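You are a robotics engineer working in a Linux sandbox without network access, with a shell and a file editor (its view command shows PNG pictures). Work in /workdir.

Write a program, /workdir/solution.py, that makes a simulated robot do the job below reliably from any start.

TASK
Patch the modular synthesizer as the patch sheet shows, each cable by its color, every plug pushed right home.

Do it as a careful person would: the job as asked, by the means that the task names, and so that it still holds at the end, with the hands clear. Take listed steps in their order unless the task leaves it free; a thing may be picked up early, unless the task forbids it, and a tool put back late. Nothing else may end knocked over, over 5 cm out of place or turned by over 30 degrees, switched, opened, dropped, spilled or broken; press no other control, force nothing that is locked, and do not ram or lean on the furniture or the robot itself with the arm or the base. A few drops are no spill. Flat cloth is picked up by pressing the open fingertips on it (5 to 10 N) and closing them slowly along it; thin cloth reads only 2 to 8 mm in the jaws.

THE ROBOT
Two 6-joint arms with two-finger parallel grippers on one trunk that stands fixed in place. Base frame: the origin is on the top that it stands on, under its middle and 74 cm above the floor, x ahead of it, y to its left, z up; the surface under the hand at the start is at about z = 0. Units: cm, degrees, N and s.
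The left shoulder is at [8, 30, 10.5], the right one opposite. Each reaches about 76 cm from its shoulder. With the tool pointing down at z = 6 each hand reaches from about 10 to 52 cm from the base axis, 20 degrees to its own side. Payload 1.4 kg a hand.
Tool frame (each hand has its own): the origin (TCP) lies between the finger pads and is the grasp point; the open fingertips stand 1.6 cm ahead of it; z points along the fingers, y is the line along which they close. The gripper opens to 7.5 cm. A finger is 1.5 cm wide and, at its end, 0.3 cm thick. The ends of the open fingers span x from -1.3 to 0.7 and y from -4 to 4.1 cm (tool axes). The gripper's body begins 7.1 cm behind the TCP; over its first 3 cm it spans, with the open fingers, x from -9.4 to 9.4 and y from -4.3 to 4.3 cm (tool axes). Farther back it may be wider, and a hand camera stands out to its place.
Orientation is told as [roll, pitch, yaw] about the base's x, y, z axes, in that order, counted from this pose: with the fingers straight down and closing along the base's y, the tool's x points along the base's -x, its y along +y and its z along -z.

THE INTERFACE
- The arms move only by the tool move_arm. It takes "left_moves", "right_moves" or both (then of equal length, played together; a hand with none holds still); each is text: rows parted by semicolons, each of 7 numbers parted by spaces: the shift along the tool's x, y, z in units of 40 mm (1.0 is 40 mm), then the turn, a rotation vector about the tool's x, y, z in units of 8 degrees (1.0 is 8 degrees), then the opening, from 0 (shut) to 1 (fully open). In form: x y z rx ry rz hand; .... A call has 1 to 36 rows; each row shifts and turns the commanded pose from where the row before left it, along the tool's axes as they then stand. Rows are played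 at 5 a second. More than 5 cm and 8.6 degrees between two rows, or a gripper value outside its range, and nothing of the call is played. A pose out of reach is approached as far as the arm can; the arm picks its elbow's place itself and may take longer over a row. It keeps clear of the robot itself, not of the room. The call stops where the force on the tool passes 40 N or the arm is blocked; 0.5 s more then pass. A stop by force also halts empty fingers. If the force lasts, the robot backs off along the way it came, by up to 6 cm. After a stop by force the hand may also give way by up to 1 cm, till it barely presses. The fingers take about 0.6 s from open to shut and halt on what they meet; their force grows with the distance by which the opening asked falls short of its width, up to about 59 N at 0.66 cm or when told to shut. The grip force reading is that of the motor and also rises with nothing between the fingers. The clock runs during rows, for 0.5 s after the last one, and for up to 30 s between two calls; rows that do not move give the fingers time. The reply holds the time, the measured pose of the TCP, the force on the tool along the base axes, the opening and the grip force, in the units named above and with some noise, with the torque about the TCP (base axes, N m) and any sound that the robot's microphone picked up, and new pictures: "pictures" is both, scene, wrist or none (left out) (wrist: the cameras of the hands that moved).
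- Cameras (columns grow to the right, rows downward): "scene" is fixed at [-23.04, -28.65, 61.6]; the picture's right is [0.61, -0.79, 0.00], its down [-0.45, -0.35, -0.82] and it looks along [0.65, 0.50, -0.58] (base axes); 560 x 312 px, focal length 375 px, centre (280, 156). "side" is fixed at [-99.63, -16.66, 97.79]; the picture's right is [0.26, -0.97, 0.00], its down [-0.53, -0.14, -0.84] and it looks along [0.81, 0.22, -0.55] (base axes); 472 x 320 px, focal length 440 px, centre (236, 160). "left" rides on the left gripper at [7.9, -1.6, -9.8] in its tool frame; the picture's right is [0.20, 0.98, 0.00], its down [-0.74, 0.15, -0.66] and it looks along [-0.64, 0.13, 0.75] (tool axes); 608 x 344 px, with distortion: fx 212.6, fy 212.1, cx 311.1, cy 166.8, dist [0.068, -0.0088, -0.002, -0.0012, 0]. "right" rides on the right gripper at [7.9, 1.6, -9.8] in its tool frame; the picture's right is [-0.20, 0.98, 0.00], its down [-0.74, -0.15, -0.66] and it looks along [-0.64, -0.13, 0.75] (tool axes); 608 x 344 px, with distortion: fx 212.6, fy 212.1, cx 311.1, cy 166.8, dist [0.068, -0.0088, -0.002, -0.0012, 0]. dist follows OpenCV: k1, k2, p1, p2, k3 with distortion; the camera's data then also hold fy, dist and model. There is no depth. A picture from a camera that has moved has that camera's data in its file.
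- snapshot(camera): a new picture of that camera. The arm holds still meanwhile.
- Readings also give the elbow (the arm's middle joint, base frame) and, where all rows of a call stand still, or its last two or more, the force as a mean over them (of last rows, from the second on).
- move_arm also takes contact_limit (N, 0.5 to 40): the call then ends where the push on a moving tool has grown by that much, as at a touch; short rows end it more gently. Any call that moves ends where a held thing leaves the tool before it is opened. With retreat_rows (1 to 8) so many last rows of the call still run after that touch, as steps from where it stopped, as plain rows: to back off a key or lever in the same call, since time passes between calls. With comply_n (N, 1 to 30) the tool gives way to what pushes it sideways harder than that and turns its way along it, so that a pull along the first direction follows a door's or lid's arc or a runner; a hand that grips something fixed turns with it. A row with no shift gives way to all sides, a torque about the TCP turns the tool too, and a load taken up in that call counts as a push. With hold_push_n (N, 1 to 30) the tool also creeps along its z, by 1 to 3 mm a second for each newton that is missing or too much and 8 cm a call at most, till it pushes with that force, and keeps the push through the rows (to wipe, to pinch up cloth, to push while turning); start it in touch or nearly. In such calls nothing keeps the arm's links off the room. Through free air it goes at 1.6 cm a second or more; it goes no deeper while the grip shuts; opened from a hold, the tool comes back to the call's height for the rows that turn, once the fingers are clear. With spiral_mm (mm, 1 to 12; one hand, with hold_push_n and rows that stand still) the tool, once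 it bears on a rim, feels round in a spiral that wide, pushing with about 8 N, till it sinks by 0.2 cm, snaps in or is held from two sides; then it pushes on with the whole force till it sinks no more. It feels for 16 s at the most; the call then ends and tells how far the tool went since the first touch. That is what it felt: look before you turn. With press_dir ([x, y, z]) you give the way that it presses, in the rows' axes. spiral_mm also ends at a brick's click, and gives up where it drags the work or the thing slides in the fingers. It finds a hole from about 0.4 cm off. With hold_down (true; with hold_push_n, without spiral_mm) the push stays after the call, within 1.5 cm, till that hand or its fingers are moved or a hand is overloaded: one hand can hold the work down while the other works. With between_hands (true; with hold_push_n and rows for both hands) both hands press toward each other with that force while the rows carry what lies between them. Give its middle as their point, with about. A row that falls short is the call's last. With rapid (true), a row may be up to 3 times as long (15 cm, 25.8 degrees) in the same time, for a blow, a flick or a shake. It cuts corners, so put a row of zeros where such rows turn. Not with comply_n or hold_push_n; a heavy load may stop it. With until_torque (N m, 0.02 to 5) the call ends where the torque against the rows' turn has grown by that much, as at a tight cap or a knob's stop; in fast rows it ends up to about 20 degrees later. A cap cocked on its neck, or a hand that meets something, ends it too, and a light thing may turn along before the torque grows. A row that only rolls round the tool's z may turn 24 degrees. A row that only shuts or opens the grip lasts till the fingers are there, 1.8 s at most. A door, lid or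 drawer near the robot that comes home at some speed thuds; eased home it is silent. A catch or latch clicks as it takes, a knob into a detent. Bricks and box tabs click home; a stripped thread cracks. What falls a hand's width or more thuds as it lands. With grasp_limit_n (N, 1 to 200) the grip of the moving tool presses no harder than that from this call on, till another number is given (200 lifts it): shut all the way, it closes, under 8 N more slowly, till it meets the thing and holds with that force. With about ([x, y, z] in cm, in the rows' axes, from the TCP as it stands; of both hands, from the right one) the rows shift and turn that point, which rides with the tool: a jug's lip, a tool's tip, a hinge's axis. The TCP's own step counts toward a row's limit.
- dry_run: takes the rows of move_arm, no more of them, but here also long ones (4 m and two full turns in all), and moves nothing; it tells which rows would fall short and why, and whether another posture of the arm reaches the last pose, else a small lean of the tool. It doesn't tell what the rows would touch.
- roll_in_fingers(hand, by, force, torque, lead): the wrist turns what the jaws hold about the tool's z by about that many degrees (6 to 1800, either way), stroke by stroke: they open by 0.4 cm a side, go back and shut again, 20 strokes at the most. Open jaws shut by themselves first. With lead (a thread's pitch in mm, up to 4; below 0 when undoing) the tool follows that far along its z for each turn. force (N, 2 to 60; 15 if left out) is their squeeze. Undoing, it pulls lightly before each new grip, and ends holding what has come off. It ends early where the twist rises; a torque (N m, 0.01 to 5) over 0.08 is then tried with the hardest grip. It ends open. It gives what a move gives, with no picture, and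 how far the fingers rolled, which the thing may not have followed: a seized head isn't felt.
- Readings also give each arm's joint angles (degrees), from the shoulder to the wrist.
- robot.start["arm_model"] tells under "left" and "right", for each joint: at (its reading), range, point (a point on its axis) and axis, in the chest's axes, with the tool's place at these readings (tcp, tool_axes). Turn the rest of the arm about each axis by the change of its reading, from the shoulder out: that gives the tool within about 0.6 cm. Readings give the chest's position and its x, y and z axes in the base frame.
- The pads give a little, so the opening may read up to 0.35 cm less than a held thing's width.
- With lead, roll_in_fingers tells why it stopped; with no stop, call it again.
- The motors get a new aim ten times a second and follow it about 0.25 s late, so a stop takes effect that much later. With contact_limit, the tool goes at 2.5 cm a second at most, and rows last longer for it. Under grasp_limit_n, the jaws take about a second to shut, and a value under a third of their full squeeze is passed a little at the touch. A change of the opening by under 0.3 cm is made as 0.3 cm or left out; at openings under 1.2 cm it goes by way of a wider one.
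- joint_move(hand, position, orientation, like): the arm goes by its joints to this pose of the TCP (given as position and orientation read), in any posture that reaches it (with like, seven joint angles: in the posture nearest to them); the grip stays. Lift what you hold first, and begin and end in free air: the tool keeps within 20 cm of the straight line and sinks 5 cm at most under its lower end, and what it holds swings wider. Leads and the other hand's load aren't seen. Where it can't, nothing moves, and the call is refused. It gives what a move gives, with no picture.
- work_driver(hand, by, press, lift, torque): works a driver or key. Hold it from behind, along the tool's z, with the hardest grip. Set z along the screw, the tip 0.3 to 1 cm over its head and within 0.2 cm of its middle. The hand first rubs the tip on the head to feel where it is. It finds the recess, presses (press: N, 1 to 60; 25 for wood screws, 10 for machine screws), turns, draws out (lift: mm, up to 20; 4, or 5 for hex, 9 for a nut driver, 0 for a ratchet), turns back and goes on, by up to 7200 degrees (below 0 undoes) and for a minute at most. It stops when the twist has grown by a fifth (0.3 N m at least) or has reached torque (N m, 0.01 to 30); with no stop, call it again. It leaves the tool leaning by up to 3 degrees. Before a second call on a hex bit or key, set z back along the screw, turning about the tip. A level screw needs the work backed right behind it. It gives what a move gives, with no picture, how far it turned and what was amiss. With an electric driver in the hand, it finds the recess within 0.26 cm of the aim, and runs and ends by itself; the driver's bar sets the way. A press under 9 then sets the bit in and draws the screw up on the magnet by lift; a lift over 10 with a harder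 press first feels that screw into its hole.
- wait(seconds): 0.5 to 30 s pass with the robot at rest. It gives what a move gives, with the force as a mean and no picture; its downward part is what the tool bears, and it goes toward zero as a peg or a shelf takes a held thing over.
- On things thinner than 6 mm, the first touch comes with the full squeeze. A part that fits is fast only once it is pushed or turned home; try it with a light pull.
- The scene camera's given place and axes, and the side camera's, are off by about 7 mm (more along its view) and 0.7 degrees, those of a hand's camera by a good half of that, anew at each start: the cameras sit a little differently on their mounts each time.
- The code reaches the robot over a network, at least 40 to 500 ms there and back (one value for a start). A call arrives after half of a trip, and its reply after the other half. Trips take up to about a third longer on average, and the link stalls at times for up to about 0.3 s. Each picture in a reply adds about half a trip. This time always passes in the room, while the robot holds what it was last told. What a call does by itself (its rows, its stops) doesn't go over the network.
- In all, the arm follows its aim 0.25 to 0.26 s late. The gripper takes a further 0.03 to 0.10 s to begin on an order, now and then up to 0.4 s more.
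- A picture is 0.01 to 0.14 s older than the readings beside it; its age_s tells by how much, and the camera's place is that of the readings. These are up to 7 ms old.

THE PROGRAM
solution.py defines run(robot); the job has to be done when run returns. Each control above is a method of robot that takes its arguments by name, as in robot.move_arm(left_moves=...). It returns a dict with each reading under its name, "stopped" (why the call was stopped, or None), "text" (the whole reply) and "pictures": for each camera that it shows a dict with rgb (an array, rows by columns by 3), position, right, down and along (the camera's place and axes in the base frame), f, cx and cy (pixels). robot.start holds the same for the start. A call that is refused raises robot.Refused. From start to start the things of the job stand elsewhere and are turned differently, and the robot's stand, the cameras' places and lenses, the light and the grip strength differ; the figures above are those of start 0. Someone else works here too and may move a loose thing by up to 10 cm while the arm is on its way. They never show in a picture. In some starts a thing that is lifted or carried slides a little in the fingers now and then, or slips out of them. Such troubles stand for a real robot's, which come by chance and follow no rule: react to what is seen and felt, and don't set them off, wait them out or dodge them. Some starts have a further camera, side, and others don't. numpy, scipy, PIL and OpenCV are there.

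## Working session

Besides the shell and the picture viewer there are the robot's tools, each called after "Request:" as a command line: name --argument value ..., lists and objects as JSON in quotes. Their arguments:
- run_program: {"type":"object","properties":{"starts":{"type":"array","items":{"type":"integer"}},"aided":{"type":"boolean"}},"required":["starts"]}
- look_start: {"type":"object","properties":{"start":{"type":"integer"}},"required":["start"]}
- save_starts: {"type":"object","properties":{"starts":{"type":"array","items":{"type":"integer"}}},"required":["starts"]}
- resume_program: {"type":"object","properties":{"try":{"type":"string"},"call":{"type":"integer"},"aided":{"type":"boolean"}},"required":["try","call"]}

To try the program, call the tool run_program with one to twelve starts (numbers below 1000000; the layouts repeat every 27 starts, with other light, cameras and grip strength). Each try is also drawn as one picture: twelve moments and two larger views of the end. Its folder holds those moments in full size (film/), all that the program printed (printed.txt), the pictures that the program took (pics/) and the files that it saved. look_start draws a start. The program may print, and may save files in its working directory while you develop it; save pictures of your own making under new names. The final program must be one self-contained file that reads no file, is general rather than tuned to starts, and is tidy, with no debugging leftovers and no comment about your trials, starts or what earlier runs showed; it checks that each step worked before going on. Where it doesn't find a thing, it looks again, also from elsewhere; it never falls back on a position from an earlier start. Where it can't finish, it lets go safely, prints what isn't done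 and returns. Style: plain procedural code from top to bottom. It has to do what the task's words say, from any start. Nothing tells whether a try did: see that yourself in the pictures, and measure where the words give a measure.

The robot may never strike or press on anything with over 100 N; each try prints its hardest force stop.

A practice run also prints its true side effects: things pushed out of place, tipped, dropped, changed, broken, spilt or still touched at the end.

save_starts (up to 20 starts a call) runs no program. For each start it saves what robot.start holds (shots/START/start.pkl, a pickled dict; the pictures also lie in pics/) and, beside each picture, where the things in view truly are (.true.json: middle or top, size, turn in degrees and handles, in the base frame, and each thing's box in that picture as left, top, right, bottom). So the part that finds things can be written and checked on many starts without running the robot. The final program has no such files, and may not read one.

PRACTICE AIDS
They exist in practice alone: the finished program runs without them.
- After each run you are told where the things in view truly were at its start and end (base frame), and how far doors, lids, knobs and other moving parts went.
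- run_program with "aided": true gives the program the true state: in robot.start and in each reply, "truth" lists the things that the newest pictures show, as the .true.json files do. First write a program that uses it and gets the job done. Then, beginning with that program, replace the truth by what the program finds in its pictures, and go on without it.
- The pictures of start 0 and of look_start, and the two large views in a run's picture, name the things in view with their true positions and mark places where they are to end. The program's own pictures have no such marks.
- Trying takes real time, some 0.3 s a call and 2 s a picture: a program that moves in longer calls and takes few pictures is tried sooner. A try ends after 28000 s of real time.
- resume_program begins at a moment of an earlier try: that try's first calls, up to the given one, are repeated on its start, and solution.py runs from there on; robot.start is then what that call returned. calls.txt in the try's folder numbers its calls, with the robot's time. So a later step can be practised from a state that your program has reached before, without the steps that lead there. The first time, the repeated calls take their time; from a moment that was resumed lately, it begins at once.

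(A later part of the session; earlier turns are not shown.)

```bash
cd /workdir && cat src/i_plug.py src/j_plan.py
```

```text
# ---------------------------------------------------------------- seeing plugs
# A plug is six numbers: the middle of its body, and the direction in which its pin points.

TIP = 2.75  # from the body's middle to the pin's tip
PIN = 1.4
PLUG_RADIUS = 0.6
HUES = {"red": 4, "yellow": 43, "green": 128, "blue": 218}
COLOURS = (*HUES, "white")
# Half of a plug's outline: along its axis, across, ahead on an end's ellipse; the normal across and ahead; a weight.
HALF_OUTLINE = np.float32([(s, 0.6, 0, 1, 0, 1) for s in np.linspace(-1.15, 1.15, 6)]
                          + [(1.35, 0.42, 0.43, 0, 1, 1.2), (1.35, 0.29, 0.52, 0, 1, 1.2), (-1.35, 0.52, -0.3, 0, -1, 0.6),
                             (-1.7, 0.35, 0, 1, 0, 0.8), (-2.0, 0.3, 0, 1, 0, 0.8), (-2.3, 0.25, 0, 1, 0, 0.7),
                             (-2.9, 0.18, 0, 1, 0, 0.5), (-3.3, 0.18, 0, 1, 0, 0.3)]
                          + [(s, 0.175, 0, 1, 0, 0.4) for s in (1.7, 2.0, 2.3)])
OUTLINE = np.vstack([HALF_OUTLINE, HALF_OUTLINE * np.float32([1, -1, 1, -1, 1, 1])])
ON_PIN = OUTLINE[:, 0] > 1.5


def table_points(view, pixels, height):
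    sight = rays(view, pixels)
    return view["p"] + sight * ((view["p"][2] - height) / np.maximum(-sight[..., 2:], 0.02))


def balanced(view):
    """The picture with the colour cast taken out, by the grey of the table."""
    if "balanced" not in view:
        rows, columns = np.mgrid[4:view["grey"].shape[0]:8, 4:view["grey"].shape[1]:8]
        spots = table_points(view, np.stack([columns, rows], -1), 0)
        table = (length(spots - [30, 0, 0]) < 50) & (spots[..., 0] > 0) & (in_axes(world.room, spots)[..., 1] < 5)
        table &= (view["free"][rows, columns] > 0) & (view["grey"][rows, columns] > 25) & (synth_distance(spots) > 4)
        if table.sum() > 150:
            colours = view["rgb"][rows, columns][table] + 1.0
            world.balance[view["name"]] = np.median(colours / colours.mean(1, keepdims=True), 0)
        view["balanced"] = view["rgb"] / np.float32(world.balance.get(view["name"], 1))
    return view["balanced"]


def tint(view, colour):
    """How much each pixel looks like plastic of a colour, from 0 to 1."""
    if colour not in view:
        hue, saturation, value = cv2.split(cv2.cvtColor(blur(balanced(view), 0.6), cv2.COLOR_RGB2HSV))
        if colour == "white":
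            light = value * (1 - saturation)
            size = int(np.clip(2.6 * view["lens"][0] / max(view["p"][2] - 5, 10), 9, 55))
            around = cv2.morphologyEx(blur(value, 1.5), cv2.MORPH_OPEN, np.ones((size, size), np.uint8))
            view[colour] = np.clip(np.log((light + 15) / (around + 15)) / 0.5 - 0.2, 0, 1) * np.clip(2.2 - 5 * saturation, 0, 1)
        else:
            off = np.abs((hue - HUES[colour] + 180) % 360 - 180) / (1.8 if colour in ("green", "blue") else 1)
            view[colour] = np.clip((saturation * value / (value + 12) - 0.2) / 0.25, 0, 1) * np.clip((24 - off) / 10, 0, 1)
    return view[colour]


def behind_synth(eye, points):
    """Whether the synthesizer's case hides points from an eye."""
    start, way = in_axes(world.panel, eye), (points - eye) @ world.panel[1] + 1e-9
    low, high = (np.array([-20.3, -6.8, -9]) - start) / way, (np.array([20.3, 6.8, -0.1]) - start) / way
    return np.maximum(np.minimum(low, high).max(-1), 0) < np.minimum(np.maximum(low, high).min(-1), 1)


def outline_pixels(view, plugs, reach):
    """For each plug, the pixels that lie by reach (cm) inside and outside the points of its outline."""
    middles, ways = np.float32(plugs[:, :3]), np.float32(plugs[:, 3:])
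    sight = unit(middles - view["p"])
    across = unit(np.cross(ways, sight))
    ahead = np.cross(sight, across)
    frames = np.stack([ways, across, ahead * np.abs((ways * sight).sum(-1, keepdims=True))], 1)
    points = middles[:, None] + OUTLINE[:, :3] @ frames
    normals = OUTLINE[:, 3:5] @ np.stack([across, ahead], 1)
    inward = np.where(OUTLINE[:, 4] == 0, np.minimum(reach, np.abs(OUTLINE[:, 1])), reach)
    return project(view, points - normals * inward[:, None]), project(view, points + normals * reach)


def likeness(view, colour, plugs, sharp=False):
    """How well each plug fits the view, up to about 1: by areas of colour, or by sharp edges."""
    pixel = float(length(plugs[:, :3].mean(0) - view["p"])) / view["lens"][0]
    inside, outside = outline_pixels(view, plugs, 0.9 * pixel if sharp else max(0.2, pixel))
    seen = sample(view["free"], inside) * sample(view["free"], outside)
    own = sample(tint(view, colour), inside)
    if sharp:
        step = length(sample(balanced(view), inside) - sample(balanced(view), outside))
        evidence = 2 * step / (step + 50) * np.where(ON_PIN, 0.8, 0.3 + 0.7 * own)
    else:
        evidence = (1.3 * own - 0.3 - sample(tint(view, colour), outside)) * ~ON_PIN
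        opposite = np.roll(np.where(seen, evidence, 1), len(HALF_OUTLINE), 1)
        evidence = 0.4 * evidence + 0.6 * np.minimum(evidence, opposite)
    return (seen * evidence) @ OUTLINE[:, 5] / OUTLINE[~ON_PIN, 5].sum() * ~behind_synth(view["p"], plugs[:, :3])


def implausibility(plugs):
    """A penalty for plugs that reach into the table or the synthesizer, and small ones for those that don't rest on them."""
    ends = plugs[:, None, :3] + plugs[:, None, 3:] * np.array([TIP, 1.35, -1.35])[:, None]
    sunk = np.maximum([0, 0.45, 0.45] - np.minimum(ends[..., 2], synth_distance(ends)), 0).max(1)
    heights = ends[..., 2] - floor_under(ends) - PLUG_RADIUS
    return 0.3 * sunk + 0.04 * np.tanh(np.abs(heights[:, 1:]).sum(1) / 0.8) + 0.08 * np.tanh(np.maximum(heights[:, 0], 0) / 0.8)


def lies_flat(plug):
    return plug[2] - floor_under(plug[:3]) < PLUG_RADIUS + 0.7 and abs(plug[5]) < 0.25


def settled(plug):
    """A plug that lies nearly flat, with its middle at the height that this implies."""
    if not lies_flat(plug):
        return plug
    rise = plug[5] if abs(plug[5]) > 0.05 else 0
    return normal_plugs(np.r_[plug[:2], floor_under(plug[:3]) + PLUG_RADIUS + 1.35 * abs(rise), plug[3:5], rise])


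def climb(score, start, spread, rounds=7, count=120):
    """Seeks the best of some numbers near a start by drawing ever closer around the best so far."""
    best, top, covariance = start, -np.inf, np.diag(np.square(spread))
    for _ in range(rounds):
        trials = np.vstack([best, world.dice.multivariate_normal(best, covariance, count, method="cholesky")])
        scores = score(trials)
        elite = trials[np.argsort(-scores)[:count // 8]]
        covariance = 0.25 * covariance + 0.75 * (elite - best).T @ (elite - best) / len(elite)
        best, top = elite[0], scores.max()
    return best, top


def normal_plugs(numbers):
    return np.concatenate([numbers[..., :3], unit(numbers[..., 3:])], -1)


def fit_plug(views, colour, plug):
    """The plug near a given one that fits the views best, and how well."""
    def score(trials):
        plugs = normal_plugs(trials)
        return np.mean([likeness(view, colour, plugs) for view in views], 0) - implausibility(plugs)

    best, top = climb(score, plug, np.repeat((0.3, 0.15), 3))
    return normal_plugs(best), top


def adjusted(view, colour, plug, changes):
    """The plug that fits a view best when changed by about as much as each of some changes, and how well it fits."""
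    def score(shares):
        plugs = normal_plugs(plug + shares @ changes)
        return (likeness(view, colour, plugs) + likeness(view, colour, plugs, True)) / 2 - 0.005 * (shares ** 2).sum(-1)

    best, top = climb(score, np.zeros(len(changes)), np.ones(len(changes)), count=40 * len(changes))
    return normal_plugs(plug + best @ changes), top


def shifting(v):
    return np.r_[v, 0, 0, 0]


def tilting(v):
    return np.r_[0, 0, 0, v]


def refit_plug(view, colour, plug, normal):
    """The plug, shifted and turned in a plane until it fits a view best, and how well that is."""
    across = unit(np.cross(normal, plug[3:]))
    return adjusted(view, colour, plug, [shifting(0.5 * across), shifting(0.5 * np.cross(normal, across)), tilting(0.1 * across)])


def sharpened(views, colour, plug):
    """The plug with the direction that its edges show in the views."""
    fits = [refit_plug(view, colour, plug, unit(plug[:3] - view["p"]))[0] for view in views]
    normals = np.array([np.cross(unit(fit[:3] - view["p"]), fit[3:]) for fit, view in zip(fits, views)])
    return settled(np.r_[plug[:3], unit(np.linalg.solve(normals.T @ normals + 0.03 * np.eye(3), plug[3:]))])


def blob_pixels(view, colour):
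    """The middles of patches of a colour that are about as thick as a plug."""
    thickness = cv2.distanceTransform(np.uint8(tint(view, colour) > 0.45) * view["free"], cv2.DIST_L2, 5)
    smooth = blur(thickness, 2.5)
    pixels = np.argwhere((smooth >= cv2.dilate(smooth, np.ones((7, 7), np.uint8))) & (thickness > 1.3))[:, ::-1]
    if not len(pixels):
        return pixels
    spots = table_points(view, pixels, PLUG_RADIUS)
    radii = thickness[pixels[:, 1], pixels[:, 0]] * length(spots - view["p"]) / view["lens"][0]
    likely = (radii > 0.3) & (radii < 2.2) & (spots[:, 0] > -10) & (box_distance(in_axes(world.room, spots), (-65, -52, -9), (65, 25, 0)) < 0)
    return pixels[likely]


def sphere_directions(count):
    heights = np.linspace(-1, 1, count + 2)[1:-1]
    return heading(137.5 * np.arange(count)) * np.sqrt(1 - heights ** 2)[:, None] + UP * heights[:, None]


def find_plugs(views, colour, near=None, reach=99, flat=False):
    """The loose plugs of a colour that the last view shows, fitted to all views: (plug, likeness), the best first."""
    view, trials = views[-1], []
    level = heading(np.arange(0, 360, 15))
    for pixel in blob_pixels(view, colour):
        spot = table_points(view, pixel, PLUG_RADIUS)
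        plugs = [np.hstack([spot + level * along, level]) for along in (-0.4, 0.4)]
        if not flat:
            ways = sphere_directions(70)
            spots = spot - unit(spot - view["p"]) * np.arange(0.5, length(spot - view["p"]) - 9, 0.7)[:, None]
            spots = spots[(spots[:, 2] < 13) & (synth_distance(spots) > 0.3) & (synth_distance(spots) < 12)]
            plugs += [np.hstack([np.tile(place, (len(ways), 1)), ways]) for place in spots]
        plugs = np.vstack(plugs)
        plugs = plugs[(room_distance(plugs[:, :3], 21) > 0.2) & (length(plugs[:, :3] - (spot if near is None else near)) < reach)]
        if len(plugs):
            scores = np.mean([likeness(v, colour, plugs) for v in views], 0) - implausibility(plugs)
            best = np.argmax(scores)
            turned = np.argmax(scores - 9 * (plugs[:, 3:] @ plugs[best, 3:] > 0.3))
            trials += [(plugs[i], scores[i]) for i in (best, turned) if scores[i] > 0.05]
    trials.sort(key=lambda trial: -trial[1])
    fits = sorted((fit_plug(views, colour, plug) for plug, _ in trials[:8]), key=lambda fit: -fit[1])
    found = []
    for plug, score in fits:
        seated = any(rod_distance(plug[:3], *rod[:2]) < 1.1 for rod in standing_rods())
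        if score > 0.35 and not seated and all(rod_distance(plug[:3], p[:3] - 2 * p[3:], p[:3] + 2 * p[3:]) > 1 for p, _ in found):
            found.append((plug, score))
    return found


# ---------------------------------------------------------------- choosing grasps and insertions
# A grasp's slant is the angle between fingers and plug. The tool leans by as much when the plug stands in a jack.

PINCH = np.array([-0.35, 0, 0.6])  # where the plug's axis passes between the pads, in tool axes
LEAD = 0.5  # from there on to the middle of the plug's body
USEFUL_SLANTS = (12, 20, 28, 36, 44, 50, 56, 61)
STEEP_SLANTS = tuple(range(70, 131, 10))  # a plug so held has to be turned in the fingers first
TURNED_SLANT = 66  # which leaves it about so
WRONG_SLANTS = tuple(range(-140, 0, 10))  # a plug so held can only be moved
LAG_LIMIT = np.array([8.8, 8.6, 8.8, 11.8, 11.8, 11.8])  # degrees; a joint that trails more counts as blocked
FIRM = 30.0  # N


def held_at(slant):
    way = about_axis(1, slant)[..., 2]
    return np.concatenate([PINCH + LEAD * way, way], -1)


def slant_of(held):
    return math.degrees(math.atan2(held[3], held[5]))


def lead_of(held):
    return (held[:3] - PINCH) @ held[3:]


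def pivot_of(held):
    """The point of the tool about which a held plug turns between the pads."""
    return held[:3] - lead_of(held) * held[3:]


def grasp_axes(plug, slant, spin):
    way = plug[3:]
    level = unit(np.cross(UP, way) + 1e-6)
    return np.column_stack([np.cross(level, way), level, way]) @ about_axis(2, spin) @ about_axis(1, -np.asarray(slant))


def lowest_finger(p, R, gap, part=slice(None)):
    fingers = hand_balls(1, gap)[0][part]
    return (p[..., 2:] + R[..., 2, :] @ fingers[:, :3].T - fingers[:, 3]).min(-1)


def grasp_place(plug, R, gap, lead):
    """Where the tool has a plug between its pads, and how far the floor makes it stay short of that."""
    p = plug[:3] - plug[3:] * np.asarray(lead)[..., None] - R @ PINCH
    short = np.maximum(floor_under(plug[:3]) - lowest_finger(p, R, gap), 0)
    return p + UP * short[..., None], short


def plug_rod(plug):
    return plug[:3] + plug[3:] * 1.2, plug[:3] - plug[3:] * 1.6, PLUG_RADIUS


def grasps(arm, plug, rods, gap, skew):
    """The ways in which an arm can take a plug, each with its cost; with a skew, the fingers turn it as they close."""
    slant, spin = grid(USEFUL_SLANTS + STEEP_SLANTS + WRONG_SLANTS, np.arange(0, 360, 7.5))
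    lead = np.where(np.isin(slant, USEFUL_SLANTS), LEAD, 0.1)
    gap, R = gap + abs(skew) / 30, about_axis(2, skew) @ grasp_axes(plug, slant, spin)
    p, short = grasp_place(plug, R, gap, lead)
    q, gate = joints_of(arm, p, R), joints_of(arm, p + 5 * way_out(R), R)
    room = np.minimum(joint_room(q), joint_room(gate) + 2)
    rolled = np.degrees(np.arcsin(np.abs(R[:, 2, 1]))) * (plug[2] - floor_under(plug[:3]) < 2.2)
    fit = np.flatnonzero((room > 2.5) & (short < 0.6) & (rolled < 24) & (R[:, 2, 2] < -0.3))
    clear = np.minimum(clearance(arm, q[fit], gap, rods, floor_under(plug[:3])), clearance(arm, gate[fit], gap, rods) - 0.5)
    cost = 0.2 * np.maximum(10 - room, 0) + 5 * short + 0.05 * rolled + 0.01 * np.abs(q[:, 4]) + 0.1 * abs(skew)
    return [SimpleNamespace(arm=arm, plug=plug, slant=slant[i], lead=lead[i], R=R[i], gap=gap, cost=cost[i] + 4 * max(1 - c, 0))
            for i, c in zip(fit, clear) if c > 0.1]


def upright_pose(held, tip, azimuth):
    """Tool poses that stand the held plug upright with its tip at a place."""
    way = held[3:]
    side = unit([0, 1, 0] - way * way[1])
    R = pointing(azimuth, 0) @ np.array([np.cross(side, way), side, way])
    return tip - R @ (held[:3] + TIP * way), R


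def strength(arm, q, point):
    """With how many newtons the arm can push down at a point."""
    return (LAG_LIMIT * STIFFNESS / (np.abs(joint_torques(arm, q, point, -UP)) + 1e-6)).min(-1)


def pushing_slant(arm, jack, azimuths):
    """For each azimuth, the slant at which a plug is best pushed home, and the force that is to be had there."""
    slants, rods, forces = np.array([14, 19, 24, 29, 34, 40]), standing_rods(jack), []
    for slant in slants:
        place = jack_place(jack)
        deep, high = (joints_of(arm, *upright_pose(held_at(slant), place - UP * depth, azimuths)) for depth in (PIN, -2))
        fit = (joint_room(deep) > 5) & (joint_room(high) > 2) & (clearance(arm, deep, 2.6, rods) > 0.2)
        forces.append(np.minimum(strength(arm, deep, place), FIRM + 0.01 * slant) * fit)
    return slants[np.argmax(forces, 0)], np.max(forces, 0)


def insertions(arm, held, jack):
    """The azimuths from which an arm can put the held plug into a jack, and their costs, the best first."""
    place, rods = jack_place(jack), standing_rods(jack)
    facing = azimuth_of(world.panel[1][:, 1])
    azimuth = facing + np.arange(-80, 81, 8)
    p, R = upright_pose(held, place - UP * PIN / 2, azimuth)
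    q, gate = joints_of(arm, p, R), joints_of(arm, p + UP * 5, R)
    room = np.minimum(joint_room(q), joint_room(gate) + 2)
    clear = np.minimum(clearance(arm, q, 2.6, rods), clearance(arm, gate, 1.2, rods) - 0.5)
    force = pushing_slant(arm, jack, azimuth)[1]
    sight = place + (p + UP + R @ arm.mount[0] - place)[:, None] * np.linspace(0.1, 0.9, 17)[:, None]
    hidden = sum(rod_distance(sight, a, b + UP * 2).min(1) < 1.1 for a, b, _ in rods)
    cost = (4 * np.maximum(1 - clear, 0) + 0.2 * np.maximum(10 - room, 0) + 0.5 * np.maximum(FIRM - force, 0) + 1.5 * hidden
            + 0.025 * np.abs(q[:, 4]) + 0.02 * np.abs(azimuth - facing))
    order = [i for i in np.argsort(cost) if room[i] > 3 and clear[i] > 0.2 and force[i] > 17]
    return azimuth[order], cost[order]


def insertion_costs(arm, jack):
    """What it costs an arm to insert a plug that it holds at each slant that will do."""
    costs = {slant: insertions(arm, held_at(slant), jack)[1] for slant in (*USEFUL_SLANTS, TURNED_SLANT)}
    costs = {slant: cost[0] + 0.05 * abs(slant - 24) + 0.2 * max(slant - 56, 0) for slant, cost in costs.items() if len(cost)}
    return costs | {slant: costs[TURNED_SLANT] + 1 + 0.02 * abs(slant - 85) for slant in STEEP_SLANTS if TURNED_SLANT in costs}
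```

```bash
cd /workdir && cat src/k_take.py src/x_start.py src/z_run.py src/m_sheet.py
```

```text
# ---------------------------------------------------------------- finding and taking plugs

SURE = 0.6  # the likeness from which on a thing counts as a plug


def likely_spots(colour):
    """Places to look at for a loose plug of a colour, the likeliest first."""
    if colour in world.last_seen:
        yield world.last_seen[colour]
    for name in world.fixed_cameras:
        for plug, _ in find_plugs([snapshot(name)], colour, flat=True)[:1]:
            yield plug[:3]
    for uv in ((0, -20), (-30, -15), (30, -15), (0, -2), (0, -38)):
        yield on_plane(world.panel, uv) * [1, 1, 0]


def plugs_near(spot, colour):
    """The loose plugs of a colour that are found by looking at a spot, each seen from two sides, and these two views."""
    views = [look_at(handiest(spot), spot, (24, 30, 38), (50, 70, 88))]
    for _ in range(3):
        found = find_plugs(views[-2:], colour)
        if len(views) > 1 and found and found[0][1] > SURE:
            return [sharpened(views[-2:], colour, plug) for plug, score in found if score > SURE], views[-2:]
        found = found or find_plugs(views[-1:], colour)
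        if not found:
            break
        spot, way = found[0][0][:3], azimuth_of(found[0][0][3:])
        views.append(look_at(handiest(spot), spot, (18, 23, 29), (30, 42, 55), views[-2:], (way - 90, way + 90)))
    return [], []


def locate(colour):
    for spot in likely_spots(colour):
        with suppress(RuntimeError):
            plugs, views = plugs_near(spot, colour)
            if plugs:
                world.last_seen[colour] = plugs[0][:3]
                return plugs, views
    return [], []


def tether(colour):
    """The place of the jack that holds a cable's other plug, or None."""
    return next((jack_place(jack) for jack, owner in world.filled.items() if owner == colour), None)


def choose_grasp(plugs, colour, costs, whim):
    """The best grasp on one of the plugs; one that can't be followed by an insertion costs more. Whim varies the choice."""
    options, detour = [], 14 if tether(colour) is None else 25
    for arm, plug in product(ARMS, plugs):
        rods = standing_rods() + [plug_rod(neighbour) for neighbour in plugs if neighbour is not plug]
        wide = 3.0 if lies_flat(plug) else 3.8
        for gap, skew in [(wide, skew) for skew in (0, -20, 20, -40, 40, -60, 60)] + [(2.0, 0)]:
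            for grasp in grasps(arm, plug, rods, gap, skew):
                onward = costs[arm.name].get(grasp.slant, detour + 0.03 * angle_between(grasp.R[:, 2], -UP))
                options.append((grasp.cost + onward + 1.5 * (gap < wide) + world.dice.uniform(0, whim), grasp))
    if not options:
        raise RuntimeError("the plug is out of reach")
    return min(options, key=lambda option: option[0])[1]


def swing(a, b):
    """The least rotation that takes one direction to another."""
    return turn(unit(np.cross(a, b)) * angle_between(a, b))


def held_plug(arm):
    p, R = true_pose(arm)
    return np.r_[p + R @ arm.held[:3], R @ arm.held[3:]]


def hold(arm, plug):
    """Notes that the hand holds a plug that is so placed now."""
    p, R = true_pose(arm)
    arm.held = np.r_[(plug[:3] - p) @ R, plug[3:] @ R]


def check_held(arm):
    """Corrects the held plug's place by the hand's own camera, as far as that can tell: not along the line of sight."""
    view = see(arm)
    plug, side = held_plug(arm), true_pose(arm)[1][:, 1]
    across = unit(np.cross(plug[:3] - view["p"], side))
    plug, score = adjusted(view, arm.colour, plug, [shifting(0.5 * across), shifting(0.08 * side)])
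    if score > 0.25:
        hold(arm, plug)


def take(grasp, colour):
    """Closes the fingers on a plug, looking at it anew on the way, and lifts it."""
    arm, plug, R, gap = grasp.arm, grasp.plug, grasp.R, grasp.gap
    take_turn(arm)
    arm.gap = gap
    travel(arm, [joints_of(arm, grasp_place(plug, R, gap, grasp.lead)[0] + 5 * way_out(R), R)], picture=True)
    for off in (2.2, 0):
        view = see(arm)
        refit, score = refit_plug(view, colour, plug, UP if lies_flat(plug) else unit(plug[:3] - view["p"]))
        if score < 0.3:
            raise RuntimeError("the plug is not where it was")
        plug, R = refit, swing(plug[3:], refit[3:]) @ R
        place, short = grasp_place(plug, R, gap, grasp.lead)
        if off or short:
            follow(arm, line_to(arm, place + off * way_out(R), R), speed=0.3, picture=off > 0)
        else:
            reach(arm, place, R)
    grounded = lies_flat(plug) and short > 0
    if grounded:
        press(arm, true_pose(arm)[0], [(0.3, 0, 0.7), (0.6, 0, 0.7), (0.6, 0, 0.7)])
    p, R = true_pose(arm)
    grip(arm, 0, picture=True)
    if not 0.85 < arm.width < 1.35:
        raise RuntimeError("the fingers did not close on the plug's body")
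    lifted = grounded * (lowest_finger(p, R, 1.1, slice(4)) - floor_under(plug[:3]))
    arm.held = normal_plugs(np.r_[(plug[:3] + lifted * UP - p) @ R, plug[3:] @ R] * [1, 0, 1, 1, 0, 1])
    arm.colour, arm.taken_as = colour, R
    check_held(arm)
    if grasp.slant > 0 and not -0.7 < lead_of(arm.held) < 1.45:
        arm.held = None
        raise RuntimeError("the grip is too near an end of the plug")
    withdraw(arm, 4)


def clutter(views, colour, points):
    """How much of other cables the views show around points on the table, from 0 to 1."""
    shown = [np.max([tint(view, c) for c in COLOURS if c != colour], 0) * view["free"] for view in views]
    ring = np.vstack([heading(np.arange(0, 360, 15)) * radius for radius in (1, 2, 3, 4)])
    return np.max([sample(image, project(view, points[:, None] + ring)).mean(1) for view, image in zip(views, shown)], 0) ** 0.5


def table_spots(colour, views):
    """Open places on the table for a plug of a colour, and a cost for each."""
    spots = np.column_stack(grid(np.arange(4, 56, 2.5), np.arange(-62, 63, 2.5), [PLUG_RADIUS]))
    local = in_axes(world.panel, spots)
    spots = spots[(np.abs(local[:, 0]) < 42) & (local[:, 1] > -42) & (synth_distance(spots) > 5)]
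    if tether(colour) is None:
        strain = 0
    else:
        spots = spots[length(spots - tether(colour)) < 30]
        strain = 0.3 * np.maximum(length(spots - tether(colour)) - 24, 0)
    return spots, strain + (6 * clutter(views, colour, spots) if views else 0) + world.dice.uniform(0, 0.7, len(spots))


def turn_in_fingers(arm, views):
    """Presses the held plug flat on the table and tilts the hand over it, so that it turns to a useful slant."""
    plug, (spots, cost) = held_plug(arm), table_spots(arm.colour, views)
    lead, pivot = lead_of(arm.held), pivot_of(arm.held)
    index, swerve = grid(range(len(spots)), np.arange(-90, 91, 15))
    spots, cost = spots[index.astype(int)], cost[index.astype(int)] + 0.02 * np.abs(swerve)
    tilts = np.linspace(90 - angle_between(arm.held[3:], UP), 34.5, 13)
    R = pointing((azimuth_of(plug[3:]) + swerve)[:, None], tilts, 180)
    p = spots[:, None] - R @ pivot
    p[..., 2] -= lowest_finger(p, R, 1.1)
    q = joints_of(arm, p[:, ::6], R[:, ::6])
    cost += 0.08 * length(spots - plug[:3]) + 0.2 * np.maximum(12 - joint_room(q).min(1), 0) + 0.02 * np.abs(q[:, -1, 4])
    fit = np.flatnonzero(joint_room(q).min(1) > 5)
    fit = fit[np.argsort(cost[fit])[:1500]]
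    fit = fit[clearance(arm, q[fit], 1.1, standing_rods(), 0).min(1) > 1][:12]
    best = fit[travel(arm, joints_of(arm, p[fit, 0] + 3 * UP, R[fit, 0]), picture=True)]
    see(arm)
    follow(arm, line_to(arm, p[best, 0] + 0.3 * UP, R[best, 0]), speed=0.3)
    grip(arm, 0, squeeze=LIGHT_SQUEEZE)
    rows = [0, 0, *range(len(tilts)), -1, -1]
    bear(arm, p[best, rows] - 0.2 * UP, R[best, rows], 4)
    grip(arm, 0, picture=True)
    if arm.width < 0.85:
        raise RuntimeError("the plug has slipped")
    way = about_axis(1, TURNED_SLANT)[:, 2]
    arm.held, arm.taken_as = np.r_[pivot + lead * way, way], R[best, -1]
    check_held(arm)
    withdraw(arm, 4)


def flat_grasp_costs(plugs, costs):
    """Roughly, what it would cost to take and insert each of many plugs that lie on the table."""
    best, azimuth = np.full(len(plugs), 30.0), np.degrees(np.arctan2(plugs[:, 4], plugs[:, 3]))
    for arm, slant in product(ARMS, (56, 90)):
        R = pointing(azimuth[:, None] + [-20, 0, 20], 90 - slant, 180)
        q = joints_of(arm, plugs[:, None, :3] + UP, R)
        cramped = np.maximum(12 - joint_room(q).min(1), 0) + 4 * np.maximum(2.5 - clearance(arm, q[:, 1], 3.0, [], 0), 0)
        best = np.minimum(best, costs[arm.name].get(slant, 30) + 0.5 * cramped)
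    return best


def lay_down(arm, costs, views=()):
    """Draws the held plug to a place on the table where it can be taken for its jack, and lets it go."""
    plug, R, colour = held_plug(arm), arm.taken_as, arm.colour
    way = unit(R @ arm.held[3:] * [1, 1, 0])
    spots, cost = table_spots(colour, views)
    drags = (spots - plug[:3]) * [1, 1, 0]
    swerve = np.degrees(np.arctan2(np.cross(way, drags)[:, 2], drags @ way))
    turns = about_axis(2, swerve * (1 - np.exp(-length(drags) / 12)))
    R = turns @ R
    p = spots - R @ arm.held[:3]
    p[:, 2] -= np.minimum(lowest_finger(p, R, 1.2), (p + R @ (arm.held[:3] + TIP * arm.held[3:]))[:, 2]) - 0.5
    cost += flat_grasp_costs(np.hstack([spots, turns @ way]), costs) + 0.06 * length(drags) + 0.015 * np.abs(swerve)
    cost += np.maximum(8 - length(drags), 0)
    ahead = p + UP * 3 - unit(drags) * np.minimum(length(drags) / 2, 8)[:, None]
    q, before = joints_of(arm, p, R), joints_of(arm, ahead, R)
    fit = np.flatnonzero(np.minimum(joint_room(q), joint_room(before)) > 5)
    fit = fit[np.minimum(*(clearance(arm, x[fit], 3.0, standing_rods(), 0) for x in (q, before))) > 1]
    fit = fit[np.argsort(cost[fit])[:12]]
    best = fit[travel(arm, before[fit])]
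    follow(arm, line_to(arm, p[best], R[best]), speed=0.4)
    grip(arm, 3.0)
    arm.held, world.last_seen[colour] = None, spots[best]
    withdraw(arm, 5)


def fetch(colour, jack, whim):
    """Gets a plug into a hand that can insert it, first moving or turning it if it lies awkwardly.

    Returns that arm, or None if the plug seems to stand in the jack already.
    """
    costs = {arm.name: insertion_costs(arm, jack) for arm in ARMS}
    for moves in range(4):
        plugs, views = locate(colour)
        if not plugs or any(rod_distance(plug[:3], jack_place(jack), jack_place(jack) + 3 * UP) < 0.8 and plug[5] < -0.8 for plug in plugs):
            world.filled[jack] = colour
            world.doubtful.add(jack)
            return None
        grasp = choose_grasp(plugs, colour, costs, whim + 0.5 * moves)
        take(grasp, colour)
        if grasp.slant in costs[grasp.arm.name]:
            if grasp.slant in STEEP_SLANTS:
                turn_in_fingers(grasp.arm, views)
            return grasp.arm
        lay_down(grasp.arm, costs, views)
    raise RuntimeError("the plug will not lie within reach")


# ---------------------------------------------------------------- the job

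def begin(robot):
    """Takes stock of the robot and finds the panel in the fixed cameras' pictures."""
    world.robot, world.dice = robot, np.random.default_rng(1)
    world.filled, world.doubtful, world.snapped, world.last_seen, world.balance = {}, set(), False, {}, {}
    world.fixed_cameras = [name for name in ("scene", "side") if name in robot.start["pictures"]]
    for index, arm in enumerate(ARMS):
        arm.drawn = SimpleNamespace(base=np.array([6, 30 * arm.side, 10.5]), axes=np.eye(3))
        arm.states = 3 + index * len(ARM_DOUBT) + np.arange(len(ARM_DOUBT))
        arm.q, arm.held, arm.parked, arm.in_step, arm.calibrated = None, None, False, True, False
        arm.lag, arm.way = np.array([-FRICTION, FRICTION]), np.zeros(6)
    take_reply(robot.start)
    for arm in ARMS:
        p, R = tool_pose(arm.drawn, arm.q)
        view = view_of(arm.name, robot.start["pictures"][arm.name])
        arm.drawn.mount = (view["p"] - p) @ R, R.T @ view["R"]
        arm.aim, arm.gap, arm.squeeze = arm.q, min(arm.width, FULL_GAP), FULL_SQUEEZE
    fixed = [view_of(name, robot.start["pictures"][name]) for name in world.fixed_cameras]
    _, place = max((find_panel(view) for view in fixed), key=lambda match: match[0])
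    set_state(np.r_[place, ARM_GUESS, ARM_GUESS])
    world.doubt = np.diag(np.r_[3, 3, 2.5, ARM_DOUBT, ARM_DOUBT] ** 2)
    world.room = world.panel
    for arm in ARMS:
        centres, radii = robot_balls(arm, arm.q, FULL_GAP)
        arm.at_rest = arm_rods(arm, arm.q)
        arm.wall = max(21.0, float((in_axes(world.room, centres)[:, 1] + radii).max()))


def prepare():
    """Calibrates both arms against the panel and reads the sheet; returns the colour that belongs in each jack."""
    for arm in sorted(ARMS, key=lambda arm: -length(arm.base - world.panel[0])):
        calibrate(arm)
    pin_panel()
    return {jack: colour for colour, jacks in read_sheet() for jack in jacks}


def run(robot):
    begin(robot)
    try:
        wanted = prepare()
    except RuntimeError as trouble:
        print(f"Nothing is patched: {trouble}.")
        return
    undone = dict(wanted)
    for _ in range(2):
        undone = {jack: colour for jack, colour in undone.items() if not connect(colour, jack)}
    for arm in ARMS:
        if not arm.parked:
            with suppress(RuntimeError):
                park(arm)
    for (row, column), colour in undone.items():
        print(f"Not done: the {colour} plug in {row}put {column % 2 + 1} of the {MODULES[column // 2]}.")
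# ---------------------------------------------------------------- the patch sheet
# The sheet leans behind the synthesizer. It shows the panel with a dot on each jack in use, and a list of the cables below.

LIST_UV = np.array([(-17.0, -8.5 - 1.6 * line) for line in range(5)])


def sheet_plane(back, yaw):
    axes = world.room[1] @ about_axis(2, yaw) @ about_axis(0, 60)
    return on_plane(world.room, (0, back)) - UP * PANEL_HEIGHT + axes[:, 1] * 21.2, axes


def coloured_spots(view, plane, spots):
    """For each colour, which of some spots of the sheet has it; None unless that is clear."""
    def colours(uv):
        return sample(np.float32(view["rgb"]), project(view, on_plane(plane, uv)))

    paper = np.percentile(colours(np.column_stack(grid(np.arange(-14, 15), np.arange(-15, -8, 0.7)))), 80, axis=0)
    inks = colours(spots[:, None] + 0.2 * heading(np.arange(0, 360, 60))[:, :2]).mean(1) / paper
    hue, saturation, value = cv2.cvtColor(np.float32(inks)[None], cv2.COLOR_RGB2HSV)[0].T
    scores = {colour: saturation * np.minimum(3 * value, 1) * (1 - (((hue - own + 180) % 360 - 180) / 36) ** 2) for colour, own in HUES.items()}
    scores["white"] = 1.5 * (inks.min(1) - 0.55)
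    best = {colour: int(np.argmax(score)) for colour, score in scores.items()}
    clear = all(np.sort(score)[-1] > 0.15 + max(np.sort(score)[-2], 0.05) for score in scores.values())
    return best if clear and len(set(best.values())) == len(COLOURS) else None


def patch_shown(view):
    """The cables' colours and their two jacks, in the order of the sheet's list, or None."""
    planes = [sheet_plane(back, yaw) for back in (6, 9, 12) for yaw in (-7, 0, 7)]
    _, shift, plane = max(((*best_shift(view, plane, 10.0), plane) for plane in planes), key=lambda match: match[0])
    plane = on_plane(plane, shift), plane[1]
    view = register(view, plane, (6, 2))
    if view is None:
        return None
    rows = {row: coloured_spots(view, plane, np.array([JACK_UV[row, column] for column in range(10)])) for row in ROW_V}
    lines = coloured_spots(view, plane, LIST_UV)
    if not (lines and all(rows.values())):
        return None
    return [(colour, [(row, rows[row][colour]) for row in ROW_V]) for colour in sorted(lines, key=lines.get)]


def read_sheet():
    middle, views = on_plane(sheet_plane(10, 0), (0, -4)), []
    for arm in 3 * handiest(middle):
        with suppress(RuntimeError):
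            views.append(look_at([arm], middle, (32, 38), (10, 25, 40), views, facing=[azimuth_of(world.room[1][:, 1])]))
            for view in [views[-1], *map(snapshot, world.fixed_cameras if len(views) > 2 else ())]:
                patch = patch_shown(view)
                if patch:
                    return patch
    raise RuntimeError("the patch sheet could not be read")
```

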